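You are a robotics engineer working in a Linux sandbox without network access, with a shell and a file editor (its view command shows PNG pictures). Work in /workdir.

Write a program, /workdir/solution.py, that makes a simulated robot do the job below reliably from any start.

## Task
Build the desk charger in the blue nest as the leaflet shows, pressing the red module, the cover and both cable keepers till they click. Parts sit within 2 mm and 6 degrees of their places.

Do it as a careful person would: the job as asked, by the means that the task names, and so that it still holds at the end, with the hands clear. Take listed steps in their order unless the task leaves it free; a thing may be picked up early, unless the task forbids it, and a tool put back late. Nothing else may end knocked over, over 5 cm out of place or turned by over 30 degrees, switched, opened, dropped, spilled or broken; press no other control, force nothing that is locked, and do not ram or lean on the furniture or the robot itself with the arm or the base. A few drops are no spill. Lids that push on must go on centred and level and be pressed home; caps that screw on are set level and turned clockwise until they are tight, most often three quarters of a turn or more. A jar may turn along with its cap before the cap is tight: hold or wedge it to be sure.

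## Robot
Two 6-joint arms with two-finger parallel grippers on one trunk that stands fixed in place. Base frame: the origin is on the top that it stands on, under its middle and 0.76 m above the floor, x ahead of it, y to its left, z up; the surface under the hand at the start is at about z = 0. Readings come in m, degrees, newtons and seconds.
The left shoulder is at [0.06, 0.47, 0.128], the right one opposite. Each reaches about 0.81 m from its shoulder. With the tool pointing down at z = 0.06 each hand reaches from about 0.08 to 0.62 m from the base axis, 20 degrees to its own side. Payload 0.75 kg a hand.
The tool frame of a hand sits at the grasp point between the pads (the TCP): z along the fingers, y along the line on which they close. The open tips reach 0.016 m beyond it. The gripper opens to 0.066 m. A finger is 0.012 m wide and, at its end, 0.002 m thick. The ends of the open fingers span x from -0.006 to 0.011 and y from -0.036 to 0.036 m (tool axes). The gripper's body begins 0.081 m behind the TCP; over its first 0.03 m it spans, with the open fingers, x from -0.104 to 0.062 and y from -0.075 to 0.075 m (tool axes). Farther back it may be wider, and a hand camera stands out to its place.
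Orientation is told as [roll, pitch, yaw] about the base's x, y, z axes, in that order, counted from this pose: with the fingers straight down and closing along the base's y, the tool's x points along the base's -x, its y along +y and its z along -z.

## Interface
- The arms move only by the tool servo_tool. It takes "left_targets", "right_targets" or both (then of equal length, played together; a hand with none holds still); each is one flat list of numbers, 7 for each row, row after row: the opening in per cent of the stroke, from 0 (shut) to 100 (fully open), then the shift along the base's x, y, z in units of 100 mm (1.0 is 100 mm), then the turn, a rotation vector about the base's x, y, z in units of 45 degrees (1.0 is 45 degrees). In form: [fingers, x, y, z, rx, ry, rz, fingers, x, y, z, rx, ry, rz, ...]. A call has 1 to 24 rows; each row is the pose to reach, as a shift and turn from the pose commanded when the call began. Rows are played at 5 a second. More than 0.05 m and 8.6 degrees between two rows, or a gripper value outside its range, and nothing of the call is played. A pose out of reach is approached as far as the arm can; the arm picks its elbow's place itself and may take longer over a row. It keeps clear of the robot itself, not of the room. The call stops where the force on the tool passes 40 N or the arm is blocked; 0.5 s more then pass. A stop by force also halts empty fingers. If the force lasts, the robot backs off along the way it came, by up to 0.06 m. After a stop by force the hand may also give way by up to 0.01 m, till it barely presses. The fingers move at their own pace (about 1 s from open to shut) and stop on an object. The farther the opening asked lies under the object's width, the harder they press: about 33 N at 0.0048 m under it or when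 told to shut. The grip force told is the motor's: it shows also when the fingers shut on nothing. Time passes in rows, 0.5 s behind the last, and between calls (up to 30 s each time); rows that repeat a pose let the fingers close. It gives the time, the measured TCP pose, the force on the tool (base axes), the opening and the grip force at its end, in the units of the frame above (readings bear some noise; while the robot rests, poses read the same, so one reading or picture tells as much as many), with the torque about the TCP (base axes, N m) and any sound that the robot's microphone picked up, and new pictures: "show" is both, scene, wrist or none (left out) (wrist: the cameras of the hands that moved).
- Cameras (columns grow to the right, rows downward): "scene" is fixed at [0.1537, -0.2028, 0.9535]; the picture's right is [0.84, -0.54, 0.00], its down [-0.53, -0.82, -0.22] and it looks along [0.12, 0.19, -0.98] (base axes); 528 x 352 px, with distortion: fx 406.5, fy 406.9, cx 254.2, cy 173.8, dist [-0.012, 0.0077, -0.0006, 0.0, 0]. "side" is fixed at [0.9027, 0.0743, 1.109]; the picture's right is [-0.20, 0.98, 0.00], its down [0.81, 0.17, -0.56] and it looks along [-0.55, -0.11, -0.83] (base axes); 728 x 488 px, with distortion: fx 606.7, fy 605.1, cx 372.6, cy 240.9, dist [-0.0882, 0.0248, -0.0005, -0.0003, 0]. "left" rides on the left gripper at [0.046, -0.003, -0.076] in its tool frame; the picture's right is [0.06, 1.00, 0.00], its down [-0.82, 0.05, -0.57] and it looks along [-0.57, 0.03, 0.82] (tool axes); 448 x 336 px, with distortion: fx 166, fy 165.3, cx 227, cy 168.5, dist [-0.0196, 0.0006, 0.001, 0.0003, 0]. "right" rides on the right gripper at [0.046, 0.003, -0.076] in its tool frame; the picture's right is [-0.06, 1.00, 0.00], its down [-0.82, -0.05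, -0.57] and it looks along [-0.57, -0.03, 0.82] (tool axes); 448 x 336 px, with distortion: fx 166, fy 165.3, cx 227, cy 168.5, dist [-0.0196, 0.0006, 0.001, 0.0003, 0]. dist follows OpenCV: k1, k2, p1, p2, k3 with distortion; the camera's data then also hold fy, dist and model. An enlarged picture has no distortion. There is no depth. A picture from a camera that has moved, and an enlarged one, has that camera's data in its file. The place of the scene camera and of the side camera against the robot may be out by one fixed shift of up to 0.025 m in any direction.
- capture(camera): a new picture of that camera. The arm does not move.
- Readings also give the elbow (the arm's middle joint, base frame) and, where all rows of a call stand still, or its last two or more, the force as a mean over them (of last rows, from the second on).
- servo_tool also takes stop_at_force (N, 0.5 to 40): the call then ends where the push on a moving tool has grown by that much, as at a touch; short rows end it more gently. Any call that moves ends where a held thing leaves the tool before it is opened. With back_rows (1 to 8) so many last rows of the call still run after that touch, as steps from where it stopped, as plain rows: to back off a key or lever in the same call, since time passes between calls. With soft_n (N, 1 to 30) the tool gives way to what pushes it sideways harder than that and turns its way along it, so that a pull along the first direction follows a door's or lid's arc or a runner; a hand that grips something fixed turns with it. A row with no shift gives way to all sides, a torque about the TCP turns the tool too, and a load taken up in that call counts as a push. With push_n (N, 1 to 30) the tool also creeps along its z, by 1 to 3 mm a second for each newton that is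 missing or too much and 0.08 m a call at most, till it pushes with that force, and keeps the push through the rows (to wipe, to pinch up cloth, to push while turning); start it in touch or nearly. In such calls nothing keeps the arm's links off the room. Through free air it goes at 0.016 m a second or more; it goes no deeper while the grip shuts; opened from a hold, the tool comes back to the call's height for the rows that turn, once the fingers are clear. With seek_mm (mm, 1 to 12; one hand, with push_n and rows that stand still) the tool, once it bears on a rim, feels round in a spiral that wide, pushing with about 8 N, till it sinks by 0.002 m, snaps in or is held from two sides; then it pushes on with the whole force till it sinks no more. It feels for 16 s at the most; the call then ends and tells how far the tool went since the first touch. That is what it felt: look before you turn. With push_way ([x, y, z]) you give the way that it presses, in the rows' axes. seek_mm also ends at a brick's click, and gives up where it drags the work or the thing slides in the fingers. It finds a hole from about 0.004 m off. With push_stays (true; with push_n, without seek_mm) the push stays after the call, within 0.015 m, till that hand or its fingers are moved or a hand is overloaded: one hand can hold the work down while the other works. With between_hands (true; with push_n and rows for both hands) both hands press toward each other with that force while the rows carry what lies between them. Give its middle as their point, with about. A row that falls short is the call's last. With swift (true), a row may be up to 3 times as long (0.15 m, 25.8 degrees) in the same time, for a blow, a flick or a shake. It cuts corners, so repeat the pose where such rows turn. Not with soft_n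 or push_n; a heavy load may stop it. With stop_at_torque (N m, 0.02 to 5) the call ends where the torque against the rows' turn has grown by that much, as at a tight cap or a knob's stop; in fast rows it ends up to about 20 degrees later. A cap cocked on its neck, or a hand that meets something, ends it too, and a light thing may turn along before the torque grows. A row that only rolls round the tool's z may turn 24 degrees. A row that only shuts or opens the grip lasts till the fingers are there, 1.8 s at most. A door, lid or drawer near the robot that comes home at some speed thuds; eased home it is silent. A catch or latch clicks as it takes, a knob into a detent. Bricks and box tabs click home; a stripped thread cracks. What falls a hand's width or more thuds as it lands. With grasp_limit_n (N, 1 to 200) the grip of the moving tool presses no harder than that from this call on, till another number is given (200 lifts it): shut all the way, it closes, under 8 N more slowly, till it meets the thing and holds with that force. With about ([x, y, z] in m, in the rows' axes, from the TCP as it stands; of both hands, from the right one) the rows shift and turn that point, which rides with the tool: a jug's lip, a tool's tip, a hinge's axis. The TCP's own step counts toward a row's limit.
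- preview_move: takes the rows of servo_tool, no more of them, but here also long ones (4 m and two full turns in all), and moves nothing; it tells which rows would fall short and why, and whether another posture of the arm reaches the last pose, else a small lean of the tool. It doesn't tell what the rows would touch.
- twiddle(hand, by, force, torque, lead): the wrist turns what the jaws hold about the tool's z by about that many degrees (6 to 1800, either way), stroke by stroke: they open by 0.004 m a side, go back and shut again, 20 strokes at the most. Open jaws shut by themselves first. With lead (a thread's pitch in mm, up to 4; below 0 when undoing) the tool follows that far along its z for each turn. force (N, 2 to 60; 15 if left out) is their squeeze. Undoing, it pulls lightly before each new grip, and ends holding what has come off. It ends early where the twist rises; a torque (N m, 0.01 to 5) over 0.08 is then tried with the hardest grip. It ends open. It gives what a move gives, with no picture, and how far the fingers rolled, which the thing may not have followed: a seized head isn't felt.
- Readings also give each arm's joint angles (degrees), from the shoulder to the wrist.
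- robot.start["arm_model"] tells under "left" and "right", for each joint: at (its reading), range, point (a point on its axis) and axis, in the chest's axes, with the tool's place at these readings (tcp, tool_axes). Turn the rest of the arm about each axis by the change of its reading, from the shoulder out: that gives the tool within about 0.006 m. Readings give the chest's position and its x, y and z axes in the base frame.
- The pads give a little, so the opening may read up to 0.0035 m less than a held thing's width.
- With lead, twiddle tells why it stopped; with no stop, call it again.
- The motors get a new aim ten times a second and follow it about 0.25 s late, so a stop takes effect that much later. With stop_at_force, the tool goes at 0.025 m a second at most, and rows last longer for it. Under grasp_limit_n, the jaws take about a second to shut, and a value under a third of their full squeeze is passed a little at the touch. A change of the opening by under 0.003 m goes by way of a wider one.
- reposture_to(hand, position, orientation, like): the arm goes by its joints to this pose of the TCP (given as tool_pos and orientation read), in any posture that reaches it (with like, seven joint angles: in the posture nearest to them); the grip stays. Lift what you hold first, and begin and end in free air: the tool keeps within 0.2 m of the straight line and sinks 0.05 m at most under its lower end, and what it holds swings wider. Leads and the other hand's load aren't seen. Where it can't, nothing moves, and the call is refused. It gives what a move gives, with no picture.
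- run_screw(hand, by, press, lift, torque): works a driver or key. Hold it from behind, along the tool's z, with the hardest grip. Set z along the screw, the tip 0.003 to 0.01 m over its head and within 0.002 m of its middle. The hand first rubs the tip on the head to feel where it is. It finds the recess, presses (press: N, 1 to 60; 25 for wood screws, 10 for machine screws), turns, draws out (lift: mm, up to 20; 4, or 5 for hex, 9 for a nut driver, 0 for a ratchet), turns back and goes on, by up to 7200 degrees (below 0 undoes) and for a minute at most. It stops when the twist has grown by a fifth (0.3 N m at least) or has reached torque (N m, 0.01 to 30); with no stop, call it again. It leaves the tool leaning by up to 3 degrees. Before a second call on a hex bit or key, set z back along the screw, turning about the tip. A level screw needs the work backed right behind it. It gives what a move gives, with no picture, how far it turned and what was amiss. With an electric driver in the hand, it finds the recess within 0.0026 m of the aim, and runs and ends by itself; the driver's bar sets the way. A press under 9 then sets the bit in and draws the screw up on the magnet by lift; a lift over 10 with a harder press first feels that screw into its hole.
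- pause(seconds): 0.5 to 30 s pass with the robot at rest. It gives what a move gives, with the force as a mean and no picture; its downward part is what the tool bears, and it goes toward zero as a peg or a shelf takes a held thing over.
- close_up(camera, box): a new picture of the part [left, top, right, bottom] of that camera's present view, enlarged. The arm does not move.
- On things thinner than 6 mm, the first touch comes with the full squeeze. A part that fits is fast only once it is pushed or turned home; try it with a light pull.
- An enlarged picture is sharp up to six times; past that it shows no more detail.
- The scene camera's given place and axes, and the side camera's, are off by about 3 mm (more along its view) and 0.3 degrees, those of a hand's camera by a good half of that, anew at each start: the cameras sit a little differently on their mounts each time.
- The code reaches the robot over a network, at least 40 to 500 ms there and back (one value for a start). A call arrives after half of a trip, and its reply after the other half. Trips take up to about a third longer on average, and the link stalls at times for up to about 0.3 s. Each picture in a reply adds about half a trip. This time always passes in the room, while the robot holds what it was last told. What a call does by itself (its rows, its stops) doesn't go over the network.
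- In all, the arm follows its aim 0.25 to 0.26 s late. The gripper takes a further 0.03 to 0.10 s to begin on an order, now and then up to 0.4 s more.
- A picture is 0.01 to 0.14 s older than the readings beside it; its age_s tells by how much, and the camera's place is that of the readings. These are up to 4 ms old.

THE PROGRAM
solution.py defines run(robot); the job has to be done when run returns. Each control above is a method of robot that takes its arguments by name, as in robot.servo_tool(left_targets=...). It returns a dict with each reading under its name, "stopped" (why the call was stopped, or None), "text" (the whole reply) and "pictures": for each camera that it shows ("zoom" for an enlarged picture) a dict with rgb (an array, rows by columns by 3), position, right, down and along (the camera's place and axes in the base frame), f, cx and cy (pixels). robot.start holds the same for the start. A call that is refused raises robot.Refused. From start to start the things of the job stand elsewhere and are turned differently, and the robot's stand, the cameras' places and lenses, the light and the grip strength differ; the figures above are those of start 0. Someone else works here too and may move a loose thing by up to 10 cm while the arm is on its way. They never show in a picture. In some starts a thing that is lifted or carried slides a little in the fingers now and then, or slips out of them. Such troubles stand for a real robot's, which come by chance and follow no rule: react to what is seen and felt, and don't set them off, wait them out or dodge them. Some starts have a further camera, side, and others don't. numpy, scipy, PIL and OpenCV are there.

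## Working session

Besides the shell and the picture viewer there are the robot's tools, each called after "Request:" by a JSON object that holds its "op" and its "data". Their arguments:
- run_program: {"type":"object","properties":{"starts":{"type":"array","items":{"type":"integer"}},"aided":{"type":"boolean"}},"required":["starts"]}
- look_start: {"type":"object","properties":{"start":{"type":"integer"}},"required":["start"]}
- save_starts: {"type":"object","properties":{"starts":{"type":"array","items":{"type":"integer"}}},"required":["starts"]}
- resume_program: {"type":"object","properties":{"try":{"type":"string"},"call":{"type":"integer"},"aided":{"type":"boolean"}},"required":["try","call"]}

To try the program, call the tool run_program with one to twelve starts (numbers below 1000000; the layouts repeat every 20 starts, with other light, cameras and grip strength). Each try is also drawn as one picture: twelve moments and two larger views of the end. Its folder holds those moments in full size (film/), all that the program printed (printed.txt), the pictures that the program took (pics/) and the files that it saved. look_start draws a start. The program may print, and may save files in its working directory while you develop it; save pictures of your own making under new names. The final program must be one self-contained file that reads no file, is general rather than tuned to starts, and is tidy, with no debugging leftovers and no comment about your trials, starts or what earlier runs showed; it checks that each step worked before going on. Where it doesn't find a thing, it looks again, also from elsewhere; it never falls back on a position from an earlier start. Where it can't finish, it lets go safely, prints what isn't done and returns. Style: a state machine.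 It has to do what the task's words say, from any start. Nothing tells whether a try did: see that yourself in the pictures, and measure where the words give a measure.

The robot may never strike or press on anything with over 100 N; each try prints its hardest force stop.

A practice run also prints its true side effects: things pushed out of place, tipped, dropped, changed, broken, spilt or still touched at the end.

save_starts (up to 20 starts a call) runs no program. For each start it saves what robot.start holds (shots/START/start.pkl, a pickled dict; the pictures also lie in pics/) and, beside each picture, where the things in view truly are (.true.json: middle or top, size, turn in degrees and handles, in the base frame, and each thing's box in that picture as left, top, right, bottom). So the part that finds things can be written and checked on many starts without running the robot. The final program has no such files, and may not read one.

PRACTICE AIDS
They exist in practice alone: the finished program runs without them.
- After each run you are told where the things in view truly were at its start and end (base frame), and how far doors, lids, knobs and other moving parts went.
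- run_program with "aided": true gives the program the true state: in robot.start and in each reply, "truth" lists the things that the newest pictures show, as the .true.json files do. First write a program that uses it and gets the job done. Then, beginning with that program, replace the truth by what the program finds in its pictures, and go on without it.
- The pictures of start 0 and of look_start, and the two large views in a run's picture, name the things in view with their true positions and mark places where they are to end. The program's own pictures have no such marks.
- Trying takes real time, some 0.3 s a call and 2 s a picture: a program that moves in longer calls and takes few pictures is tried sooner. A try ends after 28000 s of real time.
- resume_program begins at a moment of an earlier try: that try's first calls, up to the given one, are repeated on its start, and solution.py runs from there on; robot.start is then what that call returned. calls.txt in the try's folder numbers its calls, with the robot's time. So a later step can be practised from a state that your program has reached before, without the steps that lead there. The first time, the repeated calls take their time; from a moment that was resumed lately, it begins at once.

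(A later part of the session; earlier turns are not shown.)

```bash
cd /workdir && cat src/b_model.py src/d_fit.py
```

```text
# ---------------------------------------------------------------- solid models

class Solid:
    """A convex body. Without a colour it is a cut; with paint it only colours what is there."""

    def __init__(self, points, colour, fillet=0.0, paint=False):
        self.points, self.colour, self.fillet, self.paint = np.array(points, float), colour, fillet, paint

    def prepare(self):
        hull = ConvexHull(self.points)
        _, first, face = np.unique(np.round(hull.equations, 3) + 0.0, axis=0, return_index=True, return_inverse=True)
        self.planes, face = hull.equations[first], face.ravel()
        self.low, self.high = self.points.min(0), self.points.max(0)
        self.triangles = [(corners, face[i]) for i, corners in enumerate(hull.simplices)]
        self.edges = [(*np.delete(corners, k), face[i], face[j])
                      for i, corners in enumerate(hull.simplices)
                      for k, j in enumerate(hull.neighbors[i]) if face[i] < face[j]]

    def holds(self, points):
        near = np.flatnonzero(((points >= self.low - 1e-6) & (points <= self.high + 1e-6)).all(1))
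        return near[(points[near] @ self.planes[:, :3].T + self.planes[:, 3] <= 1e-6).all(1)]


def outline(u, v, radius=0.0, steps=4):
    """The corners of a rectangle with rounded corners; a number for u or v is a half width."""
    (u0, u1), (v0, v1) = [(-s, s) if np.isscalar(s) else sorted(s) for s in (u, v)]
    if not radius:
        return np.array([(u1, v1), (u0, v1), (u0, v0), (u1, v0)])
    centres = [(u1 - radius, v1 - radius), (u0 + radius, v1 - radius), (u0 + radius, v0 + radius), (u1 - radius, v0 + radius)]
    return np.array([np.add(c, radius * np.array([np.cos(a), np.sin(a)]))
                     for k, c in enumerate(centres) for a in np.pi / 2 * (k + np.linspace(0, 1, steps + 1))])


def circle(u, v, radius, steps=20):
    a = np.linspace(0, 2 * np.pi, steps, endpoint=False)
    return np.c_[u + radius * np.cos(a), v + radius * np.sin(a)]


def loft(layers, colour, axis=2, **options):
    """The solid through (outline, height) layers stacked along an axis."""
    return Solid(np.vstack([np.insert(shape, axis, height, axis=1) for shape, height in layers]), colour, **options)


def box(x, y, z, colour, radius=0.0, **options):
    return loft([(outline(x, y, radius), h) for h in ((-z, z) if np.isscalar(z) else z)], colour, **options)


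def lathe(x, y, profile, colour, steps=20, **options):
    return loft([(circle(x, y, r, steps), h) for r, h in profile], colour, **options)


class Model:
    """Solids laid over one another in order, with samples of the edges and faces that result."""

    RING = np.radians(np.arange(2.5, 360, 5))

    def __init__(self, solids, spacing, cell):
        self.solids, self.cell = solids, cell
        for solid in solids:
            solid.prepare()
        self.colours = sorted({s.colour for s in solids if s.colour})
        corners = np.vstack([s.points for s in solids if s.colour and not s.paint])
        self.hull = corners[ConvexHull(corners).vertices]
        self.low, self.high = corners.min(0), corners.max(0)
        self.size = float(np.linalg.norm(self.high - self.low))
        self.middle = (self.low + self.high) / 2
        self.sample_edges(spacing)
        self.sample_faces(spacing * 1.5)
        self.fill_grid()

    def material(self, points):
        """The index of each point's colour, or -1 in the air."""
        found = np.full(len(points), -1, np.int8)
        for solid in self.solids:
            inside = solid.holds(points)
            if solid.paint:
                inside = inside[found[inside] >= 0]
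            found[inside] = self.colours.index(solid.colour) if solid.colour else -1
        return found

    def sample_edges(self, spacing):
        rows = []
        for s, solid in enumerate(self.solids):
            for a, b, f, g in solid.edges:
                length = np.linalg.norm(solid.points[a] - solid.points[b])
                count = max(1, round(length / spacing))
                if length > 0.15:
                    rows += [(*(solid.points[a] * (1 - t) + solid.points[b] * t), *(solid.points[b] - solid.points[a]) / length,
                              *solid.planes[f, :3], *solid.planes[g, :3], length / count, solid.fillet, s, a, b, t)
                             for t in (np.arange(count) + 0.5) / count]
        rows = np.array(rows)
        point, along, u = rows[:, 0:3], rows[:, 3:6], rows[:, 6:9]
        v = np.cross(along, u)

        def around(a):
            return np.cos(a)[..., None] * u[:, None] + np.sin(a)[..., None] * v[:, None]

        ring = self.material((point[:, None] + 0.12 * around(self.RING[None])).reshape(-1, 3)).reshape(len(rows), -1)
        air = ring < 0
        begins, ends = air & ~np.roll(air, 1, 1), air & ~np.roll(air, -1, 1)
        first, last, each = begins.argmax(1), ends.argmax(1), np.arange(len(rows))
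        sides = np.c_[ring[each, first - 1], ring[each, (last + 1) % len(self.RING)]]
        bend = air.sum(1) * 5 - 180
        normals = around(np.c_[self.RING[first] + np.radians(87.5), self.RING[last] - np.radians(87.5)])
        crease = (np.abs(bend) > 33) | (sides[:, 0] != sides[:, 1])
        keep = (begins.sum(1) == 1) & (crease | (bend > 7))
        _, once = np.unique(np.round(point[keep] / 0.1), axis=0, return_index=True)
        keep = np.flatnonzero(keep)[np.sort(once)]
        self.point, self.along, self.normals = point[keep], along[keep], normals[keep]
        self.crease, self.convex, self.sides = crease[keep], bend[keep] > 7, sides[keep]
        self.length = rows[keep, 12]
        self.fillet = rows[keep, 13] * (bend[keep] > 33)
        self.origin = rows[keep, 14:]

    def sample_faces(self, spacing):
        points, normals, faces = [], [], []
        for s, solid in enumerate(self.solids):
            for corners, face in solid.triangles if not solid.paint else ():
                a, b, c = solid.points[corners]
                k = np.arange(int(np.linalg.norm(np.cross(b - a, c - a)) / 2 / spacing ** 2 + 0.7))
                uv = (0.5 + np.outer(k + 1, (0.7548776662, 0.5698402910))) % 1
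                uv[uv.sum(1) > 1] = 1 - uv[uv.sum(1) > 1]
                points.append(a + uv @ [b - a, c - a])
                normals.append(np.tile(solid.planes[face, :3] * (1 if solid.colour else -1), (len(k), 1)))
                faces.append(np.full(len(k), s * 1000 + face))
        points, normals, faces = np.vstack(points), np.vstack(normals), np.concatenate(faces)
        inner = self.material(points - 0.05 * normals)
        keep = (inner >= 0) & (self.material(points + 0.05 * normals) < 0)
        self.skin, self.skin_normal, self.skin_colour = points[keep], normals[keep], inner[keep]

    def fill_grid(self):
        shape = np.ceil((self.high - self.low) / self.cell).astype(int) + 2
        self.corner = self.low - self.cell
        self.grid = np.zeros(shape, bool)
        for solid in self.solids:
            if solid.paint:
                continue
            low = np.clip(((solid.low - self.corner) / self.cell).astype(int), 0, shape - 1)
            high = np.clip(((solid.high - self.corner) / self.cell).astype(int) + 1, 1, shape)
            cells = np.stack(np.mgrid[low[0]:high[0], low[1]:high[1], low[2]:high[2]], -1).reshape(-1, 3)
            for chunk in np.array_split(cells, len(cells) // 50000 + 1):
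                self.grid[tuple(chunk[solid.holds(self.corner + (chunk + 0.5) * self.cell)].T)] = bool(solid.colour)

    def filled(self, points):
        cells = ((points - self.corner) / self.cell).astype(np.int32)
        np.clip(cells, 0, np.array(self.grid.shape) - 1, out=cells)
        return self.grid[cells[..., 0], cells[..., 1], cells[..., 2]]

    def hides(self, points, eye):
        """Whether the model lies between each point and the eye, both in the model's frame."""
        ray = unit(eye - points) + 1e-9
        a, b = (self.low - points) / ray, (self.high - points) / ray
        enter = np.maximum(np.minimum(a, b).max(1), 1.5 * self.cell)
        leave = np.minimum(np.maximum(a, b).min(1), np.linalg.norm(eye - points, axis=1))
        hit = np.zeros(len(points), bool)
        through = np.flatnonzero(leave > enter)
        if len(through):
            span = (leave - enter)[through]
            steps = np.linspace(0, 1, int(np.clip(span.max() / (2 * self.cell), 4, 60)), dtype=np.float32)
            reach = (enter[through, None] + span[:, None] * steps).astype(np.float32)
            path = points[through, None].astype(np.float32) + reach[..., None] * ray[through, None].astype(np.float32)
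            hit[through] = self.filled(path).any(1)
        return hit

    def edges_seen(self, eye):
        """The indices of the edge samples that show from the eye, their places, and which are outlines."""
        ray = unit(eye - self.point)
        facing = np.einsum('nkj,nj->nk', self.normals, ray)
        rim = self.convex & ((facing > 0).sum(1) == 1)
        seen = np.flatnonzero(rim | (self.crease & (facing > 0).all(1)))
        normals, ray, rim = self.normals[seen], ray[seen], rim[seen]
        middle = unit(normals.sum(1))
        grazing = unit(np.cross(self.along[seen], ray))
        grazing *= np.sign((grazing * middle).sum(1))[:, None]
        outward = np.where(rim[:, None], grazing, middle)
        depth = 1 / np.maximum((middle * normals[:, 0]).sum(1), 0.3)
        points = self.point[seen] + self.fillet[seen, None] * (outward - middle * depth[:, None])
        clear = ~self.hides(self.point[seen] + self.cell * outward, eye)
        return seen[clear], points[clear], rim[clear], outward[clear]

    def faces_seen(self, eye):
        seen = np.flatnonzero((self.skin_normal * unit(eye - self.skin)).sum(1) > 0.2)
        return seen[~self.hides(self.skin[seen] + self.cell * self.skin_normal[seen], eye)]


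# ---------------------------------------------------------------- pictures and pose fitting

def camera_pose(picture):
    u, _, vt = np.linalg.svd(np.c_[picture['right'], picture['down'], picture['along']])
    return pose(u @ vt, np.array(picture['position']) * 1000)


class View:
    """An undistorted picture, the pose of its camera, and the things that may stand in the way."""

    def __init__(self, picture, camera, blockers=()):
        self.rgb = cv2.GaussianBlur(picture['rgb'].astype(np.float32), (0, 0), 0.8)
        self.f, self.centre = picture['f'], np.array([picture['cx'], picture['cy']])
        self.shape = np.array(self.rgb.shape[1::-1])
        self.camera, self.blockers = camera, list(blockers)
        self.dx = cv2.Scharr(self.rgb, cv2.CV_32F, 1, 0, scale=1 / 32)
        self.dy = cv2.Scharr(self.rgb, cv2.CV_32F, 0, 1, scale=1 / 32)

    def project(self, points):
        local = apply(inv(self.camera), points)
        depth = np.maximum(local[..., 2:], 1.0)
        return local[..., :2] / depth * self.f + self.centre, depth[..., 0]

    def ray(self, pixels):
        pixels = np.asarray(pixels, float)
        return unit(np.insert((pixels - self.centre) / self.f, 2, 1.0, axis=-1) @ self.camera[:3, :3].T)

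    def on_level(self, pixels, height):
        ray = self.ray(pixels)
        return self.camera[:3, 3] + ray * ((height - self.camera[2, 3]) / np.minimum(ray[..., 2:], -0.05))

    def inside(self, pixels, margin=3):
        return ((pixels > margin) & (pixels < self.shape - 1 - margin)).all(-1)

    def free(self, points):
        """Which points lie in the picture and behind none of the blockers."""
        free = self.inside(self.project(points)[0])
        for model, T in self.blockers:
            back = inv(T)
            free[free] = ~model.hides(apply(back, points[free]), apply(back, self.camera[:3, 3]))
        return free

    def sample(self, image, pixels):
        flat = pixels.reshape(-1, pixels.shape[-2], 2).astype(np.float32)
        values = cv2.remap(image, flat, None, cv2.INTER_LINEAR, borderMode=cv2.BORDER_REPLICATE)
        return values.reshape(*pixels.shape[:-1], -1)


class Contour:
    """The edges of a model that show in one view."""

    def __init__(self, view, model, T, most=500):
        self.view, self.model = view, model
        index, points, rim, outward = model.edges_seen(apply(inv(T), view.camera[:3, 3]))
        keep = np.flatnonzero(view.free(apply(T, points + 0.5 * outward)))
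        self.share = len(keep) / max(len(points), 1)
        keep = keep[np.linspace(0, len(keep) - 1, min(most, len(keep))).astype(int)]
        self.index, self.points, self.rim, self.outward = index[keep], points[keep], rim[keep], outward[keep]

    def lay(self, T):
        """Projects the edges; slope tells how far each one moves across itself for a step of the pose."""
        view, world = self.view, apply(T, self.points)
        self.pixels, depth = view.project(world)
        along = view.project(world + 0.1 * self.model.along[self.index] @ T[:3, :3].T)[0] - self.pixels
        self.scale = view.f / depth
        self.weight = np.minimum(np.linalg.norm(along, axis=1) * 10 / self.scale, 1) * self.model.length[self.index]
        self.weight /= max(self.weight.mean(), 1e-9)
        self.across = unit(along) @ [[0, 1], [-1, 0]]
        out = view.project(world + 0.1 * self.outward @ T[:3, :3].T)[0] - self.pixels
        self.across *= np.where((out * self.across).sum(1) < 0, -1, 1)[:, None]
        local = np.c_[self.across, -(self.across * (self.pixels - view.centre)).sum(1) / view.f] * self.scale[:, None]
        push = local @ view.camera[:3, :3].T
        self.slope = np.c_[push, np.radians(np.cross(world - T[:3, 3], push))]

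    def search(self, reach):
        """Finds the picture's edges on short lines across the model's."""
        steps = np.arange(-reach, reach + 1.0)
        lines = self.pixels[:, None] + self.across[:, None] * steps[:, None]
        dx, dy = self.view.sample(self.view.dx, lines), self.view.sample(self.view.dy, lines)
        a, b = self.across[:, None, :1].astype(np.float32), self.across[:, None, 1:].astype(np.float32)
        across, along = ((dx * a + dy * b) ** 2).sum(2), ((dy * a - dx * b) ** 2).sum(2)
        size = np.sqrt(across)
        low, mid, high = size[:, :-2], size[:, 1:-1], size[:, 2:]
        peak = (mid > low) & (mid >= high)
        self.offset = steps[1:-1] + peak * 0.5 * (high - low) / np.maximum(2 * mid - low - high, 1e-6)
        sharp = (across / (across + along + 1e-6))[:, 1:-1] ** 6
        self.strength = peak * sharp * mid ** 2 / (mid ** 2 + 3.5 ** 2)
        self.pull = self.strength * np.sqrt(np.minimum(mid, 40) / 10 + 0.2)

    def residual(self, moved, width):
        miss = self.offset - moved[:, None]
        vote = self.pull * np.exp(-0.5 * (miss / width) ** 2)
        total = vote.sum(1)
        return (vote * miss).sum(1) / (total + 1e-9), self.weight * total / (total + 0.25)

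    def support(self, width=1.2):
        return (self.strength * np.exp(-0.5 * (self.offset / width) ** 2)).max(1)


def fit(model, T, views, widths=(5, 3, 1.6, 1.0), prior=None, most=500):
    """Moves a pose till the model's edges lie on the pictures'.

    widths: how far off, in pixels, an edge may be in each round.
    prior: a pose and the 6x6 information that holds the result near it.
    Returns the pose, the share of edges found, and the information in the pictures.
    """
    info, contours = np.zeros((6, 6)), []
    for width in widths:
        contours = [c for c in (Contour(view, model, T, most) for view in views) if len(c.index) > 5]
        if not contours:
            return T, 0.0, info
        for c in contours:
            c.lay(T)
            c.search(int(3 * width) + 2)
        step = np.zeros(6)
        for _ in range(5):
            info, force = np.zeros((6, 6)), np.zeros(6)
            for c in contours:
                miss, weight = c.residual(c.slope @ step, width)
                weight = weight * min(1.0, 60 / len(miss)) / (0.5 * width) ** 2
                info += (c.slope.T * weight) @ c.slope
                force += c.slope.T @ (weight * miss)
            stiffness = info + 0.02 * np.eye(6)
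            if prior is not None:
                stiffness, force = stiffness + prior[1], force + prior[1] @ (gap(prior[0], T) - step)
            step += np.linalg.solve(stiffness, force)
        T = nudged(T, step)
    for c in contours:
        c.lay(T)
        c.search(4)
    found = sum(c.support() @ c.weight for c in contours) / sum(c.weight.sum() for c in contours)
    return T, float(found), info


class Matcher:
    """Slides a model's edges over a shrunken picture."""

    BINS = 12

    def __init__(self, view, zoom, slack=1.0):
        self.view, self.zoom = view, min(zoom, 1.0)
        small = cv2.resize(view.rgb, None, fx=self.zoom, fy=self.zoom, interpolation=cv2.INTER_AREA)
        small = cv2.GaussianBlur(small, (0, 0), 0.6)
        dx, dy = cv2.Scharr(small, cv2.CV_32F, 1, 0, scale=1 / 32), cv2.Scharr(small, cv2.CV_32F, 0, 1, scale=1 / 32)
        xx, xy, yy = (dx * dx).sum(2), (dx * dy).sum(2), (dy * dy).sum(2)
        size = np.sqrt(xx + yy)
        size *= size > 0.6 * cv2.dilate(size, np.ones((3, 3)))
        strength, heading = size ** 2 / (size ** 2 + 6.0 ** 2), np.arctan2(2 * xy, xx - yy)
        self.pad = max(small.shape[:2]) // 2
        self.maps = []
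        for k in range(self.BINS):
            match = strength * (0.5 + 0.5 * np.cos(heading - 2 * np.pi * k / self.BINS)) ** 8
            match = cv2.GaussianBlur(cv2.dilate(match, np.ones((3, 3))), (0, 0), 0.8 * slack)
            match -= 0.6 * cv2.blur(match, (15, 15))
            self.maps.append(cv2.copyMakeBorder(match, *[self.pad] * 4, cv2.BORDER_CONSTANT, value=0.1))

    def scores(self, model, T, reach):
        """The score for each shift of up to reach pixels, and the first shift of that table."""
        view = self.view
        index, points, _, _ = model.edges_seen(apply(inv(T), view.camera[:3, 3]))
        world = apply(T, points)
        pixels = view.project(world)[0]
        along = view.project(world + model.along[index] @ T[:3, :3].T * model.length[index, None])[0] - pixels
        run = np.cumsum(np.linalg.norm(along, axis=1))
        pick = np.searchsorted(run, (np.arange(90) + 0.5) / 90 * run[-1])
        bins = np.round((np.arctan2(along[pick, 1], along[pick, 0]) / np.pi + 0.5) * self.BINS).astype(int) % self.BINS
        spots = np.round((pixels[pick] + 0.5) * self.zoom - 0.5).astype(int) + self.pad
        reach = int(reach * self.zoom)
        first = np.maximum(-reach, -spots.min(0))
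        count = np.minimum(reach + 1, np.array(self.maps[0].shape[::-1]) - spots.max(0)) - first
        if (count < 1).any():
            return np.zeros((1, 1)), np.zeros(2)
        total = np.zeros(count[::-1], np.float32)
        for k, (u, v) in zip(bins, spots + first):
            total += self.maps[k][v:v + count[1], u:u + count[0]]
        return total / len(pick), first

    def best(self, model, T, reach):
        """The best score, and the pose moved there on its level."""
        table, first = self.scores(model, T, reach)
        v, u = np.unravel_index(table.argmax(), table.shape)
        middle = apply(T, model.middle)
        moved = self.view.on_level(self.view.project(middle)[0] + (first + (u, v)) / self.zoom, middle[2])
        return float(table[v, u]), shift(*(moved - middle)) @ T
```

```bash
cd /workdir && cat dev/base0.py dev/lab.py dev/cad.py dev/tune.py dev/mont.py; cat /tmp/t.py
```

```text
import numpy as np, time, os, sys, pickle
from scipy.spatial.transform import Rotation as Rot
np.set_printoptions(precision=4, suppress=True, linewidth=160)
R0=np.diag([-1.,1,-1])
def rpy(r,p,y): return Rot.from_euler('xyz',[r,p,y],degrees=True).as_matrix()@R0
def rv(R): return Rot.from_matrix(R).as_rotvec()
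def Rv(v): return Rot.from_rotvec(v).as_matrix()
class Arm:
    def __init__(s,robot,side):
        s.robot=robot; s.side=side; s.read(robot.start); s.cp=s.p.copy(); s.cR=s.R.copy(); s.g=100
    def read(s,r):
        s.r=r; s.p=np.array(r[s.side+'_tool_pos']); s.R=rpy(*r[s.side+'_orientation']); s.q=np.array(r[s.side+'_joint angles'])
    def move(s,p,R=None,g=None,step=0.03,astep=8,hold=1,**kw):
        p=np.array(p,float); R=s.cR if R is None else R; g=s.g if g is None else g
        n=max(1,int(np.ceil(max(np.linalg.norm(p-s.cp)/step,np.degrees(np.linalg.norm(rv(R@s.cR.T)))/astep))))
        while True:
            d=p-s.cp; w=rv(R@s.cR.T); k=min(n,24-hold)
            rows=[[g,*(d*i/n*10),*(np.degrees(w)*i/n/45)] for i in range(1,k+1)]
            if k==n: rows+=[rows[-1]]*hold
            r=s.robot.servo_tool(**{s.side+'_targets':[float(x) for row in rows for x in row]},**kw)
            s.cp=s.cp+d*k/n; s.cR=Rv(w*k/n)@s.cR; s.g=g; s.read(r); n-=k
            if r['stopped']: print('STOPPED',r['stopped']); break
            if n==0: break
        return r
    def show(s,tag=''):
        print(tag,'cmd',s.cp,'err mm',(s.p-s.cp)*1000,'deg',np.degrees(rv(s.R@s.cR.T)),'q',s.q,'F',s.r[s.side+'_ft_force'],'w',s.r[s.side+'_grip_width'],s.r[s.side+'_finger_force'],'t',s.r['clock'])
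def proj(pic,P):
    d=np.atleast_2d(P)-pic['position']; z=d@pic['along']
    return np.c_[d@pic['right']/z*pic['f']+pic['cx'],d@pic['down']/z*pic.get('fy',pic['f'])+pic['cy']]
def zoom(robot,cam,uv,k):
    W,H={'scene':(528,352),'side':(728,488)}.get(cam,(448,336))
    w,h=W/k,H/k
    l=min(max(uv[0]-w/2,0),W-w); t=min(max(uv[1]-h/2,0),H-h)
    return robot.close_up(camera=cam,box=[float(l),float(t),float(l+w),float(t+h)])['pictures']['zoom']
L1,L2,L3,A0=0.30594,0.3,0.1997,np.radians(11.31)
def Rx(a): return Rv([a,0,0])
def Ry(a): return Rv([0,a,0])
def Rz(a): return Rv([0,0,a])
def fk(side,q):
    s=1 if side=='right' else -1
    q=np.radians(q)
    S=np.array([0.06,-0.47*s,0.1281]); A=Rz(s*q[0])
    E=S+A@Ry(q[1]+A0)@[0,0,L1]; B=A@Ry(q[1]+q[3]); W=E+B@[0,0,L2]
    R=B@Rz(s*q[4])@Ry(q[5])@Rz(s*q[6])
    return W+R[:,2]*L3,R
def ik(side,p,R):
    s=1 if side=='right' else -1
    W=p-R[:,2]*L3-np.array([0.06,-0.47*s,0.1281])
    h=np.arctan2(W[1],W[0]); d=np.linalg.norm(W)
    c=(d*d-L1*L1-L2*L2)/(2*L1*L2)
    if abs(c)>1: return None
    b=np.arccos(c); u=np.arctan2(np.hypot(W[0],W[1]),W[2])-np.arctan2(L2*np.sin(b),L1+L2*np.cos(b))
    M=(Rz(h)@Ry(u+b)).T@R
    a,p5,c6=Rot.from_matrix(M).as_euler('ZYZ')
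    return np.degrees([s*h,u-A0,0,b+A0,s*a,p5,s*c6])
def ok(q): return q is not None and 22<q[3]<170 and -95<q[1]<68 and 15<q[5]<122 and abs(q[6])<168 and abs(q[4])<120
CAM={'left':np.array([0.046,-0.003,-0.076]),'right':np.array([0.046,0.003,-0.076])}
def goto(a,p,R,it=2,**kw):
    p=np.array(p,float)
    a.move(p,R,**kw)
    for i in range(it):
        a.move(a.cp+(p-a.p),Rv(rv(R@a.R.T))@a.cR)
def jmove(a,p,R,g=None):
    q1=ik(a.side,np.array(p),R); q0=ik(a.side,a.cp,a.cR)
    if q0 is None: q0=a.q
    g=a.g if g is None else g
    n=1
    while True:
        P=[fk(a.side,q0+(q1-q0)*i/n) for i in range(n+1)]
        if all(np.linalg.norm(P[i+1][0]-P[i][0])<0.04 and np.degrees(np.linalg.norm(rv(P[i+1][1]@P[i][1].T)))<8 for i in range(n)): break
        n+=1
    P=P[1:]+[P[-1]]
    while P:
        c,P=P[:18],P[18:]
        rows=[[g,*((x-a.cp)*10),*(np.degrees(rv(y@a.cR.T))/45)] for x,y in c]
        r=a.robot.servo_tool(**{a.side+'_targets':[float(x) for row in rows for x in row]})
        a.cp,a.cR=c[-1]; a.g=g; a.read(r)
        if r['stopped']: print('STOPPED',r['stopped']); return
import sys,pickle,glob,time,json,os
from PIL import Image
import numpy as np
np.set_printoptions(precision=3,suppress=True,linewidth=170)
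def src(*names):
    return ''.join(open(f).read() for f in sorted(glob.glob('/workdir/src/*.py')) if not names or os.path.basename(f)[0] in names)
def logs(pat):
    out=[]
    for d in sorted(glob.glob('/workdir/runs/'+pat)):
        if not os.path.exists(d+'/log.pkl'): continue
        for e in pickle.load(open(d+'/log.pkl','rb')):
            e['dir']=d; e['run']=os.path.basename(d); out.append(e)
    return out
def pic_of(e):
    return dict(e['cam'],rgb=np.array(Image.open(f"{e['dir']}/{e['name']}.png").convert('RGB')))
def sheet(ims,cols,out='/workdir/pics/z.png'):
    h=max(i.shape[0] for i in ims); w=max(i.shape[1] for i in ims)
    W=np.zeros((h*((len(ims)+cols-1)//cols),w*cols,3),np.uint8)
    for k,i in enumerate(ims): W[k//cols*h:k//cols*h+i.shape[0],k%cols*w:k%cols*w+i.shape[1]]=i
    Image.fromarray(W).save(out)
def draw(view,model,T,label='',k=1,base=None):
    import cv2
    g=sys.modules['__main__'].__dict__
    im=np.clip(view.rgb,0,255).astype(np.uint8) if base is None else base
    if k!=1 and base is None: im=cv2.resize(im,None,fx=k,fy=k,interpolation=cv2.INTER_CUBIC)
    c=g['Contour'](view,model,T,3000)
    if len(c.index)>3:
        c.lay(T); c.search(4); s=c.support()
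        for p,v in zip((c.pixels+0.5)*k-0.5,s):
            x,y=int(round(p[0])),int(round(p[1]))
            if 0<=x<im.shape[1] and 0<=y<im.shape[0]: im[y,x]=(0,255,255) if v>0.35 else (255,0,255)
    if label: cv2.putText(im,label,(3,12),0,0.4,(255,255,0))
    return im
def ortho(view,T,z,xr,yr,s,grid=10):
    import cv2
    g=sys.modules['__main__'].__dict__
    xs=np.arange(-xr*s,xr*s+1)/s; ys=-np.arange(-yr*s,yr*s+1)/s
    Xg,Yg=np.meshgrid(xs,ys)
    uv=view.project(g['apply'](T,np.dstack([Xg,Yg,0*Xg+z])))[0].astype('f4')
    im=np.clip(cv2.remap(view.rgb,uv,None,cv2.INTER_CUBIC),0,255).astype(np.uint8)
    for x in range(-(xr//grid)*grid,xr+1,grid):
        im[::4,int((x+xr)*s)]=(255,0,0); cv2.putText(im,str(x),(int((x+xr)*s)+1,10),0,0.33,(255,255,0))
    for y in range(-(yr//grid)*grid,yr+1,grid):
        im[int((yr-y)*s),::4]=(255,0,0); cv2.putText(im,str(y),(1,int((yr-y)*s)-1),0,0.33,(255,255,0))
    return im
def truth_pose(t):
    g=sys.modules['__main__'].__dict__
    return g['pose'](g['rot']([0,0,t['yaw']]),np.array(t['centre'])*1000)
PAR={}; MK={}
def cad(name,spacing,cell,**P):
    def deco(f):
        PAR[name]=P; MK[name]=(f,spacing,cell); return f
    return deco
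class NS:
    def __init__(s,d): s.__dict__.update(d)
def build(name,P=None):
    f,sp,ce=MK[name]; return Model(f(NS(P or PAR[name])),sp,ce)
@cad('nest',2.5,0.7,_bx=80,_by=45,bz=10,x=69.5,y=39.5,r=5,top=21,px=56.6,py=29.6,pr=5,fl=16,ch=1.8,chz=2)
def _(p): return [box(p._bx,p._by,(0,p.bz),'steel',fillet=0.4),box(p.x,p.y,(p.bz,p.top),'navy',p.r,fillet=0.4),
    box(p.px,p.py,(p.fl,p.top-p.chz),None,p.pr),loft([(outline(p.px,p.py,p.pr),p.top-p.chz),(outline(p.px+p.ch,p.py+p.ch,p.pr+p.ch),p.top)],None)]
import sys; sys.path.insert(0,'/workdir/dev')
from lab import *
exec(src('a','b','d'))
exec(open('/workdir/dev/cad.py').read())
def initial(m,v,Ts,reach=80,keep=6):
    T=Ts[0]; px=v.f*m.size/v.project(apply(T,m.middle))[1]
    M=Matcher(v,90/px)
    c=sorted([M.best(m,T,reach) for T in Ts],key=lambda x:-x[0])[:keep]
    r=[fit(m,T,[v],(9,6,4,2.5,1.6,1.0),prior=(T,np.diag([.01,.01,.02,.1,.1,.02]))) for s,T in c]
    return max(r,key=lambda x:x[1])
def around(T,m,dz=(-6,0,6),dy=(-4,0,4)): return [shift(0,0,z)@T@turn(Z,y) for z in dz for y in dy]
def tune(name,data,rounds=(3,2,1.4,1.0,1.0),damp=1.0):
    """data: list of [view,T]"""
    P=PAR[name]; keys=[k for k in P if k[0]!='_']; f=MK[name][0]
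    for w in rounds:
        m=build(name)
        def pts(Q):
            S=f(NS(Q)); o=m.origin; out=np.zeros((len(o),3))
            for s in range(len(S)):
                i=np.flatnonzero(o[:,0]==s); t=o[i,3:4]
                out[i]=S[s].points[o[i,1].astype(int)]*(1-t)+S[s].points[o[i,2].astype(int)]*t
            return out
        p0=pts(P); D=np.stack([(pts({**P,k:P[k]+0.01})-p0)/0.01 for k in keys],-1)
        H=np.eye(len(keys))*damp; g=np.zeros(len(keys)); ss=[]
        for d in data:
            v,T=d; T,s,_=fit(m,T,[v],(w*1.5,w),most=1500); d[1]=T; ss.append(s)
            c=Contour(v,m,T,1500); c.lay(T); c.search(int(3*w)+2); r,wt=c.residual(np.zeros(len(c.index)),w); wt=wt*min(1,200/len(r))
            A=c.slope; B=np.einsum('ni,nik->nk',A[:,:3]@T[:3,:3],D[c.index])
            AA=np.linalg.inv((A.T*wt)@A+1e-3*np.eye(6)); AB=(A.T*wt)@B
            H+=(B.T*wt)@B-AB.T@AA@AB; g+=B.T@(wt*r)-AB.T@AA@(A.T@(wt*r))
        st=np.linalg.solve(H,g)*1.3
        for k,x in zip(keys,st): P[k]=float(P[k]+x)
    sd=np.sqrt(np.diag(np.linalg.inv(H)))*2
    print(name,'support',np.round(ss,2)); print(','.join(f'{k}={v:.2f}' for k,v in P.items())); print('sd',' '.join(f'{k}:{s:.2f}' for k,s in zip(keys,sd)))
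    return build(name)
#!/usr/bin/env python3
import sys
from PIL import Image, ImageDraw
# usage: mont.py out cols scale files...
out,cols,sc=sys.argv[1],int(sys.argv[2]),float(sys.argv[3]); fs=sys.argv[4:]
ims=[Image.open(f).convert('RGB') for f in fs]
w=int(max(i.width for i in ims)*sc);h=int(max(i.height for i in ims)*sc)
W=Image.new('RGB',(w*cols,h*((len(ims)+cols-1)//cols)))
for k,i in enumerate(ims):
    i=i.resize((int(i.width*sc),int(i.height*sc)),Image.LANCZOS) if sc!=1 else i
    ImageDraw.Draw(i).text((2,2),fs[k].split('/')[-1][:-4],fill=(255,255,0))
    W.paste(i,((k%cols)*w,(k//cols)*h))
W.save(out)
exec(open('/workdir/dev/base0.py').read())
exec(open('/workdir/dev/tune.py').read())
D=pickle.load(open('/workdir/dev/nest_poses.pkl','rb'))
def mount(side):
    s=1 if side=='left' else -1
    r=unit(np.array([0.0595*s,0.9982,0])); a=unit(np.array([-0.5745,0.0343*s,0.8178])); r=unit(r-a*(a@r))
    return pose(np.c_[r,np.cross(a,r),a],[46.4,-2.8*s,-75.7])
for e,T in D:
    C=camera_pose(e['cam']); N=truth_pose(e['truth']); N[2,3]=0.6
    M=inv(pose(e['R'],e['p']*1000))@C
    Ct=N@inv(T)@C
    Tr=C@inv(mount(e['side'])); Tt=Ct@inv(mount(e['side']))
    qr=ik(e['side'],Tr[:3,3]/1000,Tr[:3,:3]); qt=ik(e['side'],Tt[:3,3]/1000,Tt[:3,:3]); qc=ik(e['side'],e['cp'],e['cR'])
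    k=[0,1,3,4,5,6]
    if qt is None: print(gap(Tt,Tr),qr); continue
    f=lambda x,n=2:' '.join(f'%{n+4}.{n}f'%v for v in x)
    print(e['run'][9:].ljust(2),e['side'][0],f(qr[k],0),'| true-read',f((qt-qr)[k]),'| cmd-read',f((qc-qr)[k]),'|',f(gap(Tt,Tr),1))
```

```bash
cd /workdir && export OMP_NUM_THREADS=1 OPENBLAS_NUM_THREADS=1 && python /tmp/t.py; cat dev/e2.py; ls runs/007_start0 runs/006_start1 | head -150
```

```text
[ 0.244 -3.758  3.639  1.4   -0.825 -2.773] [ 78.419  50.777   0.     27.262  -8.195 107.534 127.401]
0  l   84   43   45  -20   90   90 | true-read   0.17   0.97  -2.30  -0.59   1.70  -3.51 | cmd-read  -0.04   1.36  -1.55   0.10   0.63  -0.41 |   0.3  -1.3   3.4   1.6  -0.4  -2.8
0  l   77   39   54   -1   75   12 | true-read   0.56   0.07  -0.64  -1.62   1.25  -2.59 | cmd-read   0.26   1.20  -1.22  -1.25   0.23   0.30 |  -0.5   1.8   2.5   1.2  -1.9  -3.1
0  l   73   40   45    6   84  -27 | true-read   0.05   0.14  -0.90  -1.03   1.32  -3.17 | cmd-read   3.11   2.99   1.60  -2.18  -1.34   0.91 |   2.3   2.6   2.6   0.7  -1.5  -3.2
0  l   77   49   36    7   96  -76 | true-read  -0.23   0.56  -1.60  -0.91   1.55  -3.30 | cmd-read   0.57  -1.92   3.78  -0.84  -4.52  -0.61 |   5.1   2.0   2.5   0.3  -0.8  -3.1
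0  l   75   52   29    9  106 -121 | true-read  -0.18   2.46  -5.26  -0.98   3.29  -3.07 | cmd-read  -0.23  -3.52   7.29  -0.01  -6.33  -1.03 |   5.6   0.1   2.3   0.2  -0.6  -3.1
0  r   66   30   73   12  100 -149 | true-read   0.24  -0.15  -0.82   0.38  -0.44  -1.75 | cmd-read  -0.51  -1.00   0.40   0.26  -1.64  -0.87 |  -0.8   5.7   3.8   2.0   0.2   1.6
0  r   71   14   94    8   71  -72 | true-read   0.33  -0.48  -0.70   0.07   0.05  -1.47 | cmd-read   0.78  -0.21   0.21  -1.13  -1.17   0.98 |  -1.5   4.0   7.2   1.3  -0.4   1.8
0  r   60    4  109   26   57  -71 | true-read   0.11  -1.26   0.28   0.03  -0.65  -1.67 | cmd-read   0.11   0.00   0.66  -0.65  -1.68   0.36 |   0.0   0.7   7.6   1.7  -1.5   1.3
0  r   69   21   85    1   76   23 | true-read   0.27  -1.05   0.38   0.57  -0.86  -1.82 | cmd-read   0.37   0.51  -1.44  -0.60   0.61   0.30 |  -3.2   2.8   6.3   1.7  -0.0   1.9
0  r   71   14   95   -5   68   65 | true-read   0.44  -0.89   0.08   0.53  -0.62  -1.69 | cmd-read   0.04   0.58  -0.59   0.09   0.05   0.11 |  -4.1   3.6   6.1   1.4  -0.0   2.0
0  r   66   12  102    3   67  106 | true-read   0.44  -1.19   0.44   0.47  -1.15  -1.60 | cmd-read  -0.99   0.14  -0.67   1.26  -0.44  -0.86 |  -3.2   3.9   6.2   2.0  -0.5   1.8
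14 l   82   47   42  -12  102  130 | true-read   0.93   2.11  -3.52  -4.71   2.81  -0.35 | cmd-read  -0.69   0.19  -1.09   0.89  -0.30  -0.06 |   6.5  -0.4   2.7   2.0  -4.4  -0.4
14 l   72   46   42    4   95   66 | true-read   1.06   2.76  -4.63  -4.93   3.20   0.41 | cmd-read  -0.42   1.00  -2.19   0.49   0.91  -0.82 |   7.4  -0.2  -3.1   2.8  -4.3  -0.5
14 l   81   32   68  -13   71   58 | true-read   0.93   1.32  -1.89  -4.62   1.57   0.03 | cmd-read  -0.02   0.98  -1.15  -0.11   0.73  -0.53 |   6.9  -2.5   1.6   1.6  -4.4  -1.2
14 l   77   35   58    4   80  -19 | true-read   1.32   2.29  -3.73  -4.89   2.78   0.65 | cmd-read   0.26  -0.11  -0.14  -1.47  -0.85   0.37 |   4.9  -2.8  -2.6   2.4  -4.4  -0.9
14 l   69   37   58   22   86  -88 | true-read   1.66   1.14  -1.88  -5.19   1.32   1.44 | cmd-read   0.33  -0.89   1.16  -0.66  -2.60  -0.66 |   1.5   0.9  -6.8   2.7  -4.5  -1.2
14 l   74   49   33   12  109 -125 | true-read   1.67   1.95  -3.33  -5.09   2.41   1.13 | cmd-read   0.37  -2.62   4.12  -0.56  -4.24  -0.96 |   1.5   0.6  -4.1   2.5  -4.8  -0.2
14 r   70   19   87   12   80 -115 | true-read   0.31   0.18  -1.05  -0.63   0.91  -0.21 | cmd-read   0.60  -0.73   1.39   0.08  -3.36  -0.46 |   0.3   1.5   3.5  -0.2  -0.5   0.9
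14 r   78   23   78   -0   82  -45 | true-read   0.32   0.41  -1.34  -0.89   0.89  -0.26 | cmd-read   0.87  -0.02   0.13  -1.46  -1.52   1.05 |   1.1   2.7   3.6  -0.1  -0.9   0.7
14 r   79   37   62   -4   95  -22 | true-read   0.38   0.84  -1.98  -1.17   1.33  -0.30 | cmd-read   0.74   0.20  -0.34  -1.28  -0.76   0.89 |   1.5   3.1   3.0  -0.4  -1.0   0.7
14 r   77   14   95   -9   64   48 | true-read  -0.43   0.09  -0.97   0.12   1.07  -1.58 | cmd-read  -0.19   0.09  -0.63  -0.42   0.07   0.75 |   3.3   0.2   4.1  -0.4  -0.1   0.9
14 r   87   17   89  -24   79  105 | true-read  -0.51  -0.55  -0.20   0.34   0.19  -1.66 | cmd-read  -0.28   0.88  -1.45   0.61   0.23  -0.19 |   2.7  -0.8   4.6  -0.1   0.4   0.8
14 r   71   12   96   -1   72  126 | true-read   0.05  -0.70   0.24  -0.44   0.31  -0.61 | cmd-read  -0.86   0.52   0.29   1.69  -1.22  -0.99 |   0.4  -2.4   3.8  -0.0  -0.4   0.8
3  l   77   40   51   -1   89  143 | true-read  -0.77  -0.89   0.73   2.23  -0.29  -0.06 | cmd-read  -0.50  -0.12   0.50   1.57  -1.83  -0.20 |  -0.9   1.2   4.6  -1.0   2.1   0.7
3  l   69   52   36   13   94   87 | true-read  -0.89  -2.27   3.55   2.63  -2.35  -0.72 | cmd-read  -0.38   0.66  -1.73   1.09   0.85  -0.45 |  -0.5   0.9   6.2  -2.1   2.0   0.7
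3  l   78   32   71    3   58   -4 | true-read  -0.60  -0.25  -0.52   2.43   0.75   0.13 | cmd-read   0.75  -1.17   0.43  -1.72  -1.05   0.81 |  -1.2  -0.5   5.4  -0.5   2.4   1.2
3  l   72   35   61   19   74  -59 | true-read  -0.60  -0.74   0.39   2.41   0.10   0.13 | cmd-read   0.08  -0.27   0.35  -0.84  -1.95  -0.24 |  -1.9   0.3   7.6  -1.0   2.2   0.9
3  l   73   46   43   17   88  -70 | true-read  -0.68  -0.92   0.78   2.55  -0.04  -0.05 | cmd-read   0.52  -1.27   1.85  -0.92  -2.98  -0.52 |  -2.1   0.9   7.7  -0.9   2.4   0.6
3  l   80   39   50    0   90 -154 | true-read  -0.58  -1.31   1.45   2.02  -0.58   0.14 | cmd-read  -0.13  -1.81   4.02   0.69  -4.29  -0.79 |  -2.1   2.6   4.8  -0.8   1.9   0.7
3  r   69   14   93   10   85 -145 | true-read  -0.25   0.40  -0.96   0.17   1.43  -5.13 | cmd-read  -0.17  -0.75   0.85   0.51  -2.26  -0.49 |   0.9  -0.4   2.6   0.5   1.2   4.9
3  r   64    5  105   21   66  -85 | true-read  -0.10  -0.79   0.68   0.26  -0.06  -5.01 | cmd-read   0.45  -0.28   1.06  -0.43  -2.18   0.63 |  -1.4  -2.7   2.0   1.6  -0.9   4.5
3  r   78   17   88   -1   79  -38 | true-read   0.00  -0.52   0.45   0.27   0.41  -4.93 | cmd-read   0.79   0.47  -0.59  -1.22  -0.90   1.16 |  -1.6  -3.2   1.8  -0.3   0.7   4.8
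3  r   64   23   84    9   83   40 | true-read  -0.19   0.08  -0.59   0.64   1.05  -5.10 | cmd-read  -0.40   0.82  -1.34   0.16   0.49   0.08 |  -1.0  -0.1   3.0   1.0   1.3   4.7
3  r   89   10   99  -25   77  108 | true-read  -0.14  -0.03  -0.30   0.77   0.70  -5.47 | cmd-read  -0.48   0.72  -0.50   0.37  -0.03  -0.42 |  -1.3  -1.5   0.9  -2.5   1.1   4.3
3  r   72    5  106   -2   70  137 | true-read  -0.14  -0.62   0.50   0.37  -0.23  -5.12 | cmd-read  -1.14   0.73  -0.20   1.41  -1.24  -1.12 |  -0.9  -1.6   1.4   0.3   0.3   4.9
8  l   65   13   94   16   79 -111 | true-read  -0.31   0.00  -0.23  -0.02   1.44  -2.17 | cmd-read   0.19  -0.56   0.14  -0.60  -1.60  -0.03 |   0.2   4.0   1.7   0.4   0.6  -2.1
8  l   65    9  103   17   64  -77 | true-read  -0.33   0.18  -0.39   0.01   1.49  -2.22 | cmd-read   0.84  -0.03   0.81  -0.93  -1.58   1.14 |   0.3   3.2   0.6   0.5   0.3  -2.2
8  l   75   17   89   -0   76  -43 | true-read  -0.20   0.03  -0.16  -0.37   1.22  -2.03 | cmd-read   0.73   0.26  -0.85  -1.11  -0.13   1.26 |   1.8   4.1   0.8   1.1   0.0  -1.9
8  l   67   20   85    2   80   31 | true-read  -0.51   0.51  -0.90  -0.19   2.00  -2.31 | cmd-read  -0.22   0.65  -1.09   0.28   0.21   0.08 |   3.0   4.2   1.0   1.4   0.6  -1.9
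8  l   76    9  101  -14   67   79 | true-read  -0.98  -0.12  -0.17   0.36   1.28  -2.97 | cmd-read  -0.11   1.03  -0.52   0.82  -0.33  -0.37 |   4.7   5.8   1.3   1.5   0.5  -1.5
8  l   66    8  104    2   68  112 | true-read  -0.67  -0.20   0.14   0.11   1.15  -2.60 | cmd-read  -0.87  -0.07  -0.01   1.40  -1.04  -0.99 |   1.7   5.9   0.7   0.9   0.5  -1.9
8  r   69   46   40    8   93   96 | true-read   0.02  -1.17   1.23   0.58  -1.15   3.74 | cmd-read  -0.33   1.63  -3.01   1.32   1.10  -0.66 |  -2.0   1.1   5.3   0.7   0.4  -3.8
8  r   71   51   32    4   97   91 | true-read   0.03  -0.64   0.28   0.62  -0.45   3.80 | cmd-read   0.10   0.50  -1.15   0.80   0.28  -0.62 |  -2.0   1.7   5.1   0.7   0.4  -3.7
8  r   80   35   62  -11   68   39 | true-read   0.13  -0.51  -0.07   0.81   0.26   3.65 | cmd-read   0.52   0.89  -0.57  -0.70  -0.01   0.46 |  -3.8   0.1   4.8   1.2   1.6  -3.5
8  r   73   38   52    8   76  -28 | true-read   0.30  -1.81   2.36  -0.03  -1.48   4.14 | cmd-read   2.47   1.41   1.35  -1.80  -1.50   0.69 |  -3.6  -2.5   5.2   0.7   0.9  -3.9
8  r   70   46   42   21   90  -81 | true-read   0.23  -0.08  -0.94  -0.36   0.98   4.28 | cmd-read   0.12  -0.89   1.91  -0.64  -3.31  -0.89 |  -1.3  -0.4   5.2  -1.4   0.2  -3.4
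8  r   76   57   22    9  106 -103 | true-read  -0.09  -1.18   1.28   0.18  -0.54   3.59 | cmd-read   0.31  -3.29   6.60  -0.43  -6.11  -1.13 |  -0.0  -0.8   5.3  -0.1  -0.1  -3.7
from PIL import Image
LOG=[]
HOME={'left':[0.2,0.25,0.17],'right':[0.2,-0.25,0.17]}
def keep(name,a,pic,t=None):
    Image.fromarray(pic['rgb']).save(name+'.png')
    e=dict(name=name,cam={k:v for k,v in pic.items() if k!='rgb'},truth=t)
    if a: e.update(side=a.side,q=a.q.copy(),p=a.p.copy(),R=a.R.copy(),cp=a.cp.copy(),cR=a.cR.copy(),F=a.r[a.side+'_ft_force'],w=a.r[a.side+'_grip_width'])
    LOG.append(e)
def polar(side,h,r,z,roll=0):
    s=1 if side=='right' else -1
    return np.array([0.06+r*np.cos(np.radians(h)),-0.47*s+s*r*np.sin(np.radians(h)),z]),rpy(0,0,s*h+roll)
def pj(p,P):
    import cv2
    d=np.atleast_2d(P)-p['position']; c=d@np.c_[p['right'],p['down'],p['along']]
    return cv2.projectPoints(c,np.zeros(3),np.zeros(3),np.array([[p['f'],0,p['cx']],[0,p['fy'],p['cy']],[0,0,1]]),p['dist'])[0][:,0]
def aim(a,c):
    w=robot0['pictures'][a.side]; R00=rpy(*robot0[a.side+'_orientation']); M=a.R@R00.T
    v=dict(w,position=a.p+M@(w['position']-robot0[a.side+'_tool_pos']),right=M@w['right'],down=M@w['down'],along=M@w['along'])
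    return pj(v,c)[0]
def run(robot):
    global robot0
    robot0=robot.start
    A={'left':Arm(robot,'left'),'right':Arm(robot,'right')}
    rng=np.random.default_rng(int(abs(robot.start['pictures']['scene']['position'][0])*1e4))
    for s,a in A.items():
        jmove(a,*polar(s,a.q[0],0.17,max(a.p[2],0.2)))
        jmove(a,*polar(s,150,0.2,0.2))
    r=robot.capture(camera='scene'); keep('scene',None,r['pictures']['scene'],r['truth']); sc=r['pictures']['scene']
    T=r['truth']
    ty=[t for t in T if t['name']=='kit tray']; ty=ty[0]['centre'][1] if ty else 0
    k=0
    for x in (0.22,0.44):
        for y in (-0.2,0,0.2):
            keep(f'tile{k}',None,zoom(robot,'scene',pj(sc,[x,y+ty,0])[0],2.6*400/sc['f']),T); k+=1
    for s,a in A.items(): jmove(a,*polar(s,70,0.22,0.17))
    want=['assembly nest','lower housing','top cover','main board','orange port block','blue port block','cooling block','light guide','control module','cable keeper','mains inlet']
    jobs=[(t,'left' if t['centre'][1]>0 else 'right') for t in T if t['name'] in want]
    jobs+=[(t,'right' if s=='left' else 'left') for t,s in jobs if t['name']=='assembly nest']
    for side,a in A.items():
      for i,(t,s) in enumerate(jobs):
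        if s!=side: continue
        S=np.array([0.06,0.47 if side=='left' else -0.47])
        big=max(t['size'])>0.08; nest=t['name']=='assembly nest'
        for k,y0 in enumerate(np.linspace(-130,130,6 if nest else 3)*(1 if a.q[6]*(1 if side=='left' else -1)<0 else -1)):
            c=np.array(t['centre']); h=np.degrees(np.arctan2(c[1]-S[1],c[0]-S[0]))
            for tr in range(60):
                yaw=y0+rng.uniform(-30,30); lean=rng.uniform(0,tr*0.8)
                tilt=rng.uniform(-15,25)
                R=Rz(np.radians(h))@Ry(-np.radians(lean))@Rz(np.radians(yaw))@Ry(-np.radians(tilt))@R0
                off=[rng.uniform(-0.005,0.04),0,rng.uniform(0.085,0.12) if nest else 0.075 if big else rng.uniform(0.035,0.06)]
                if big: off[0]=0.035
                p=c-R@np.array(off)
                q=ik(side,p,R)
                body=p+np.array([[-0.115,y,z] for y in(-0.04,0.04) for z in (-0.08,-0.13)]+[[x,y,-0.08] for x in(-0.03,0.062) for y in (-0.075,0.075)]+[[0,y,0.016] for y in(-0.04,0.04)])@R.T
                if ok(q) and body[:,2].min()>0.05 and (body[:,0]-0.53*body[:,2]).max()<0.53 and body[:,1].min()>ty-0.40 and body[:,0].min()>0.05: break
            else: print('no',t['name'],y0); continue
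            # go by way of a higher pose
            for pp,RR in ((a.cp,a.cR),(p,R)):
                pass
            qa=ik(side,a.cp,a.cR); qm=(qa+q)/2; qm[1]-=10; qm[3]+=4
            jmove(a,*fk(side,qm)); jmove(a,p,R)
            nm=f"{t['name'].replace(' ','_')}{i}_{k}"
            rr=robot.close_up(camera=side,box=box(aim(a,c),1.8 if big else 2.8 if t['name']=='main board' else 4.2))
            tt=[u for u in rr['truth'] if u['name']==t['name']]
            if tt: t=min(tt,key=lambda u:np.linalg.norm(np.array(u['centre'])-c))
            keep(nm,a,rr['pictures']['zoom'],t)
      qm=ik(side,a.cp,a.cR); qm[1]-=25; jmove(a,*fk(side,qm))
      jmove(a,*polar(side,70,0.22,0.17))
      for g in (100,50,0):
          a.move(a.cp,g=g,hold=5)
          keep(f'fing_{side}_{g}',a,robot.close_up(camera=side,box=box((227,150),2.5))['pictures']['zoom'])
    pickle.dump(LOG,open('log.pkl','wb'))
def box(uv,k):
    W,H=448,336; w,h=W/k,H/k
    l=min(max(uv[0]-w/2,0),W-w); t=min(max(uv[1]-h/2,0),H-h)
    return [float(l),float(t),float(l+w),float(t+h)]
runs/006_start1:
assembly_nest0_1.png
assembly_nest0_1_w.png
assembly_nest0_2.png
assembly_nest0_2_w.png
assembly_nest0_3.png
assembly_nest0_3_w.png
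cable_keeper10_0.png
cable_keeper10_0_w.png
cable_keeper10_1.png
cable_keeper10_1_w.png
cable_keeper10_2.png
cable_keeper10_2_w.png
cable_keeper11_0.png
cable_keeper11_0_w.png
cable_keeper11_1.png
cable_keeper11_1_w.png
cable_keeper11_2.png
cable_keeper11_2_w.png
cable_keeper11_3.png
cable_keeper11_3_w.png
calls.txt
control_module8_1.png
control_module8_1_w.png
control_module8_2.png
control_module8_2_w.png
control_module8_3.png
control_module8_3_w.png
cooling_block6_0.png
cooling_block6_0_w.png
cooling_block6_1.png
cooling_block6_1_w.png
cooling_block6_2.png
cooling_block6_2_w.png
cooling_block6_3.png
cooling_block6_3_w.png
film
film.png
light_guide7_1.png
light_guide7_1_w.png
light_guide7_2.png
light_guide7_2_w.png
light_guide7_3.png
light_guide7_3_w.png
log.pkl
lower_housing1_0.png
lower_housing1_0_w.png
lower_housing1_1.png
lower_housing1_1_w.png
lower_housing1_2.png
lower_housing1_2_w.png
lower_housing1_3.png
lower_housing1_3_w.png
main_board2_0.png
main_board2_0_w.png
main_board2_1.png
main_board2_1_w.png
main_board2_2.png
main_board2_2_w.png
main_board2_3.png
main_board2_3_w.png
mains_inlet3_0.png
mains_inlet3_0_w.png
mains_inlet3_1.png
mains_inlet3_1_w.png
mains_inlet3_2.png
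mains_inlet3_2_w.png
mains_inlet3_3.png
mains_inlet3_3_w.png
orange_port_block5_0.png
orange_port_block5_0_w.png
orange_port_block5_1.png
orange_port_block5_1_w.png
orange_port_block5_2.png
orange_port_block5_2_w.png
orange_port_block5_3.png
orange_port_block5_3_w.png
pics
printed.txt
solution.py
top_cover9_0.png
top_cover9_0_w.png
top_cover9_1.png
top_cover9_1_w.png
top_cover9_2.png
top_cover9_2_w.png
top_cover9_3.png
top_cover9_3_w.png

runs/007_start0:
assembly_nest0_0.png
assembly_nest0_1.png
assembly_nest0_2.png
assembly_nest0_3.png
assembly_nest0_4.png
assembly_nest0_5.png
assembly_nest12_0.png
assembly_nest12_1.png
assembly_nest12_2.png
assembly_nest12_3.png
assembly_nest12_4.png
assembly_nest12_5.png
blue_port_block4_1.png
cable_keeper10_0.png
cable_keeper10_1.png
cable_keeper10_2.png
cable_keeper11_0.png
cable_keeper11_1.png
cable_keeper11_2.png
calls.txt
control_module8_0.png
control_module8_1.png
control_module8_2.png
cooling_block6_0.png
cooling_block6_1.png
cooling_block6_2.png
film
film.png
fing_left_0.png
fing_left_100.png
fing_left_50.png
fing_right_0.png
fing_right_100.png
fing_right_50.png
light_guide7_0.png
light_guide7_1.png
light_guide7_2.png
log.pkl
lower_housing1_0.png
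lower_housing1_1.png
lower_housing1_2.png
main_board2_0.png
main_board2_1.png
main_board2_2.png
mains_inlet3_0.png
mains_inlet3_1.png
mains_inlet3_2.png
orange_port_block5_0.png
orange_port_block5_1.png
orange_port_block5_2.png
pics
printed.txt
scene.png
solution.py
tile0.png
tile1.png
tile2.png
tile3.png
tile4.png
tile5.png
```

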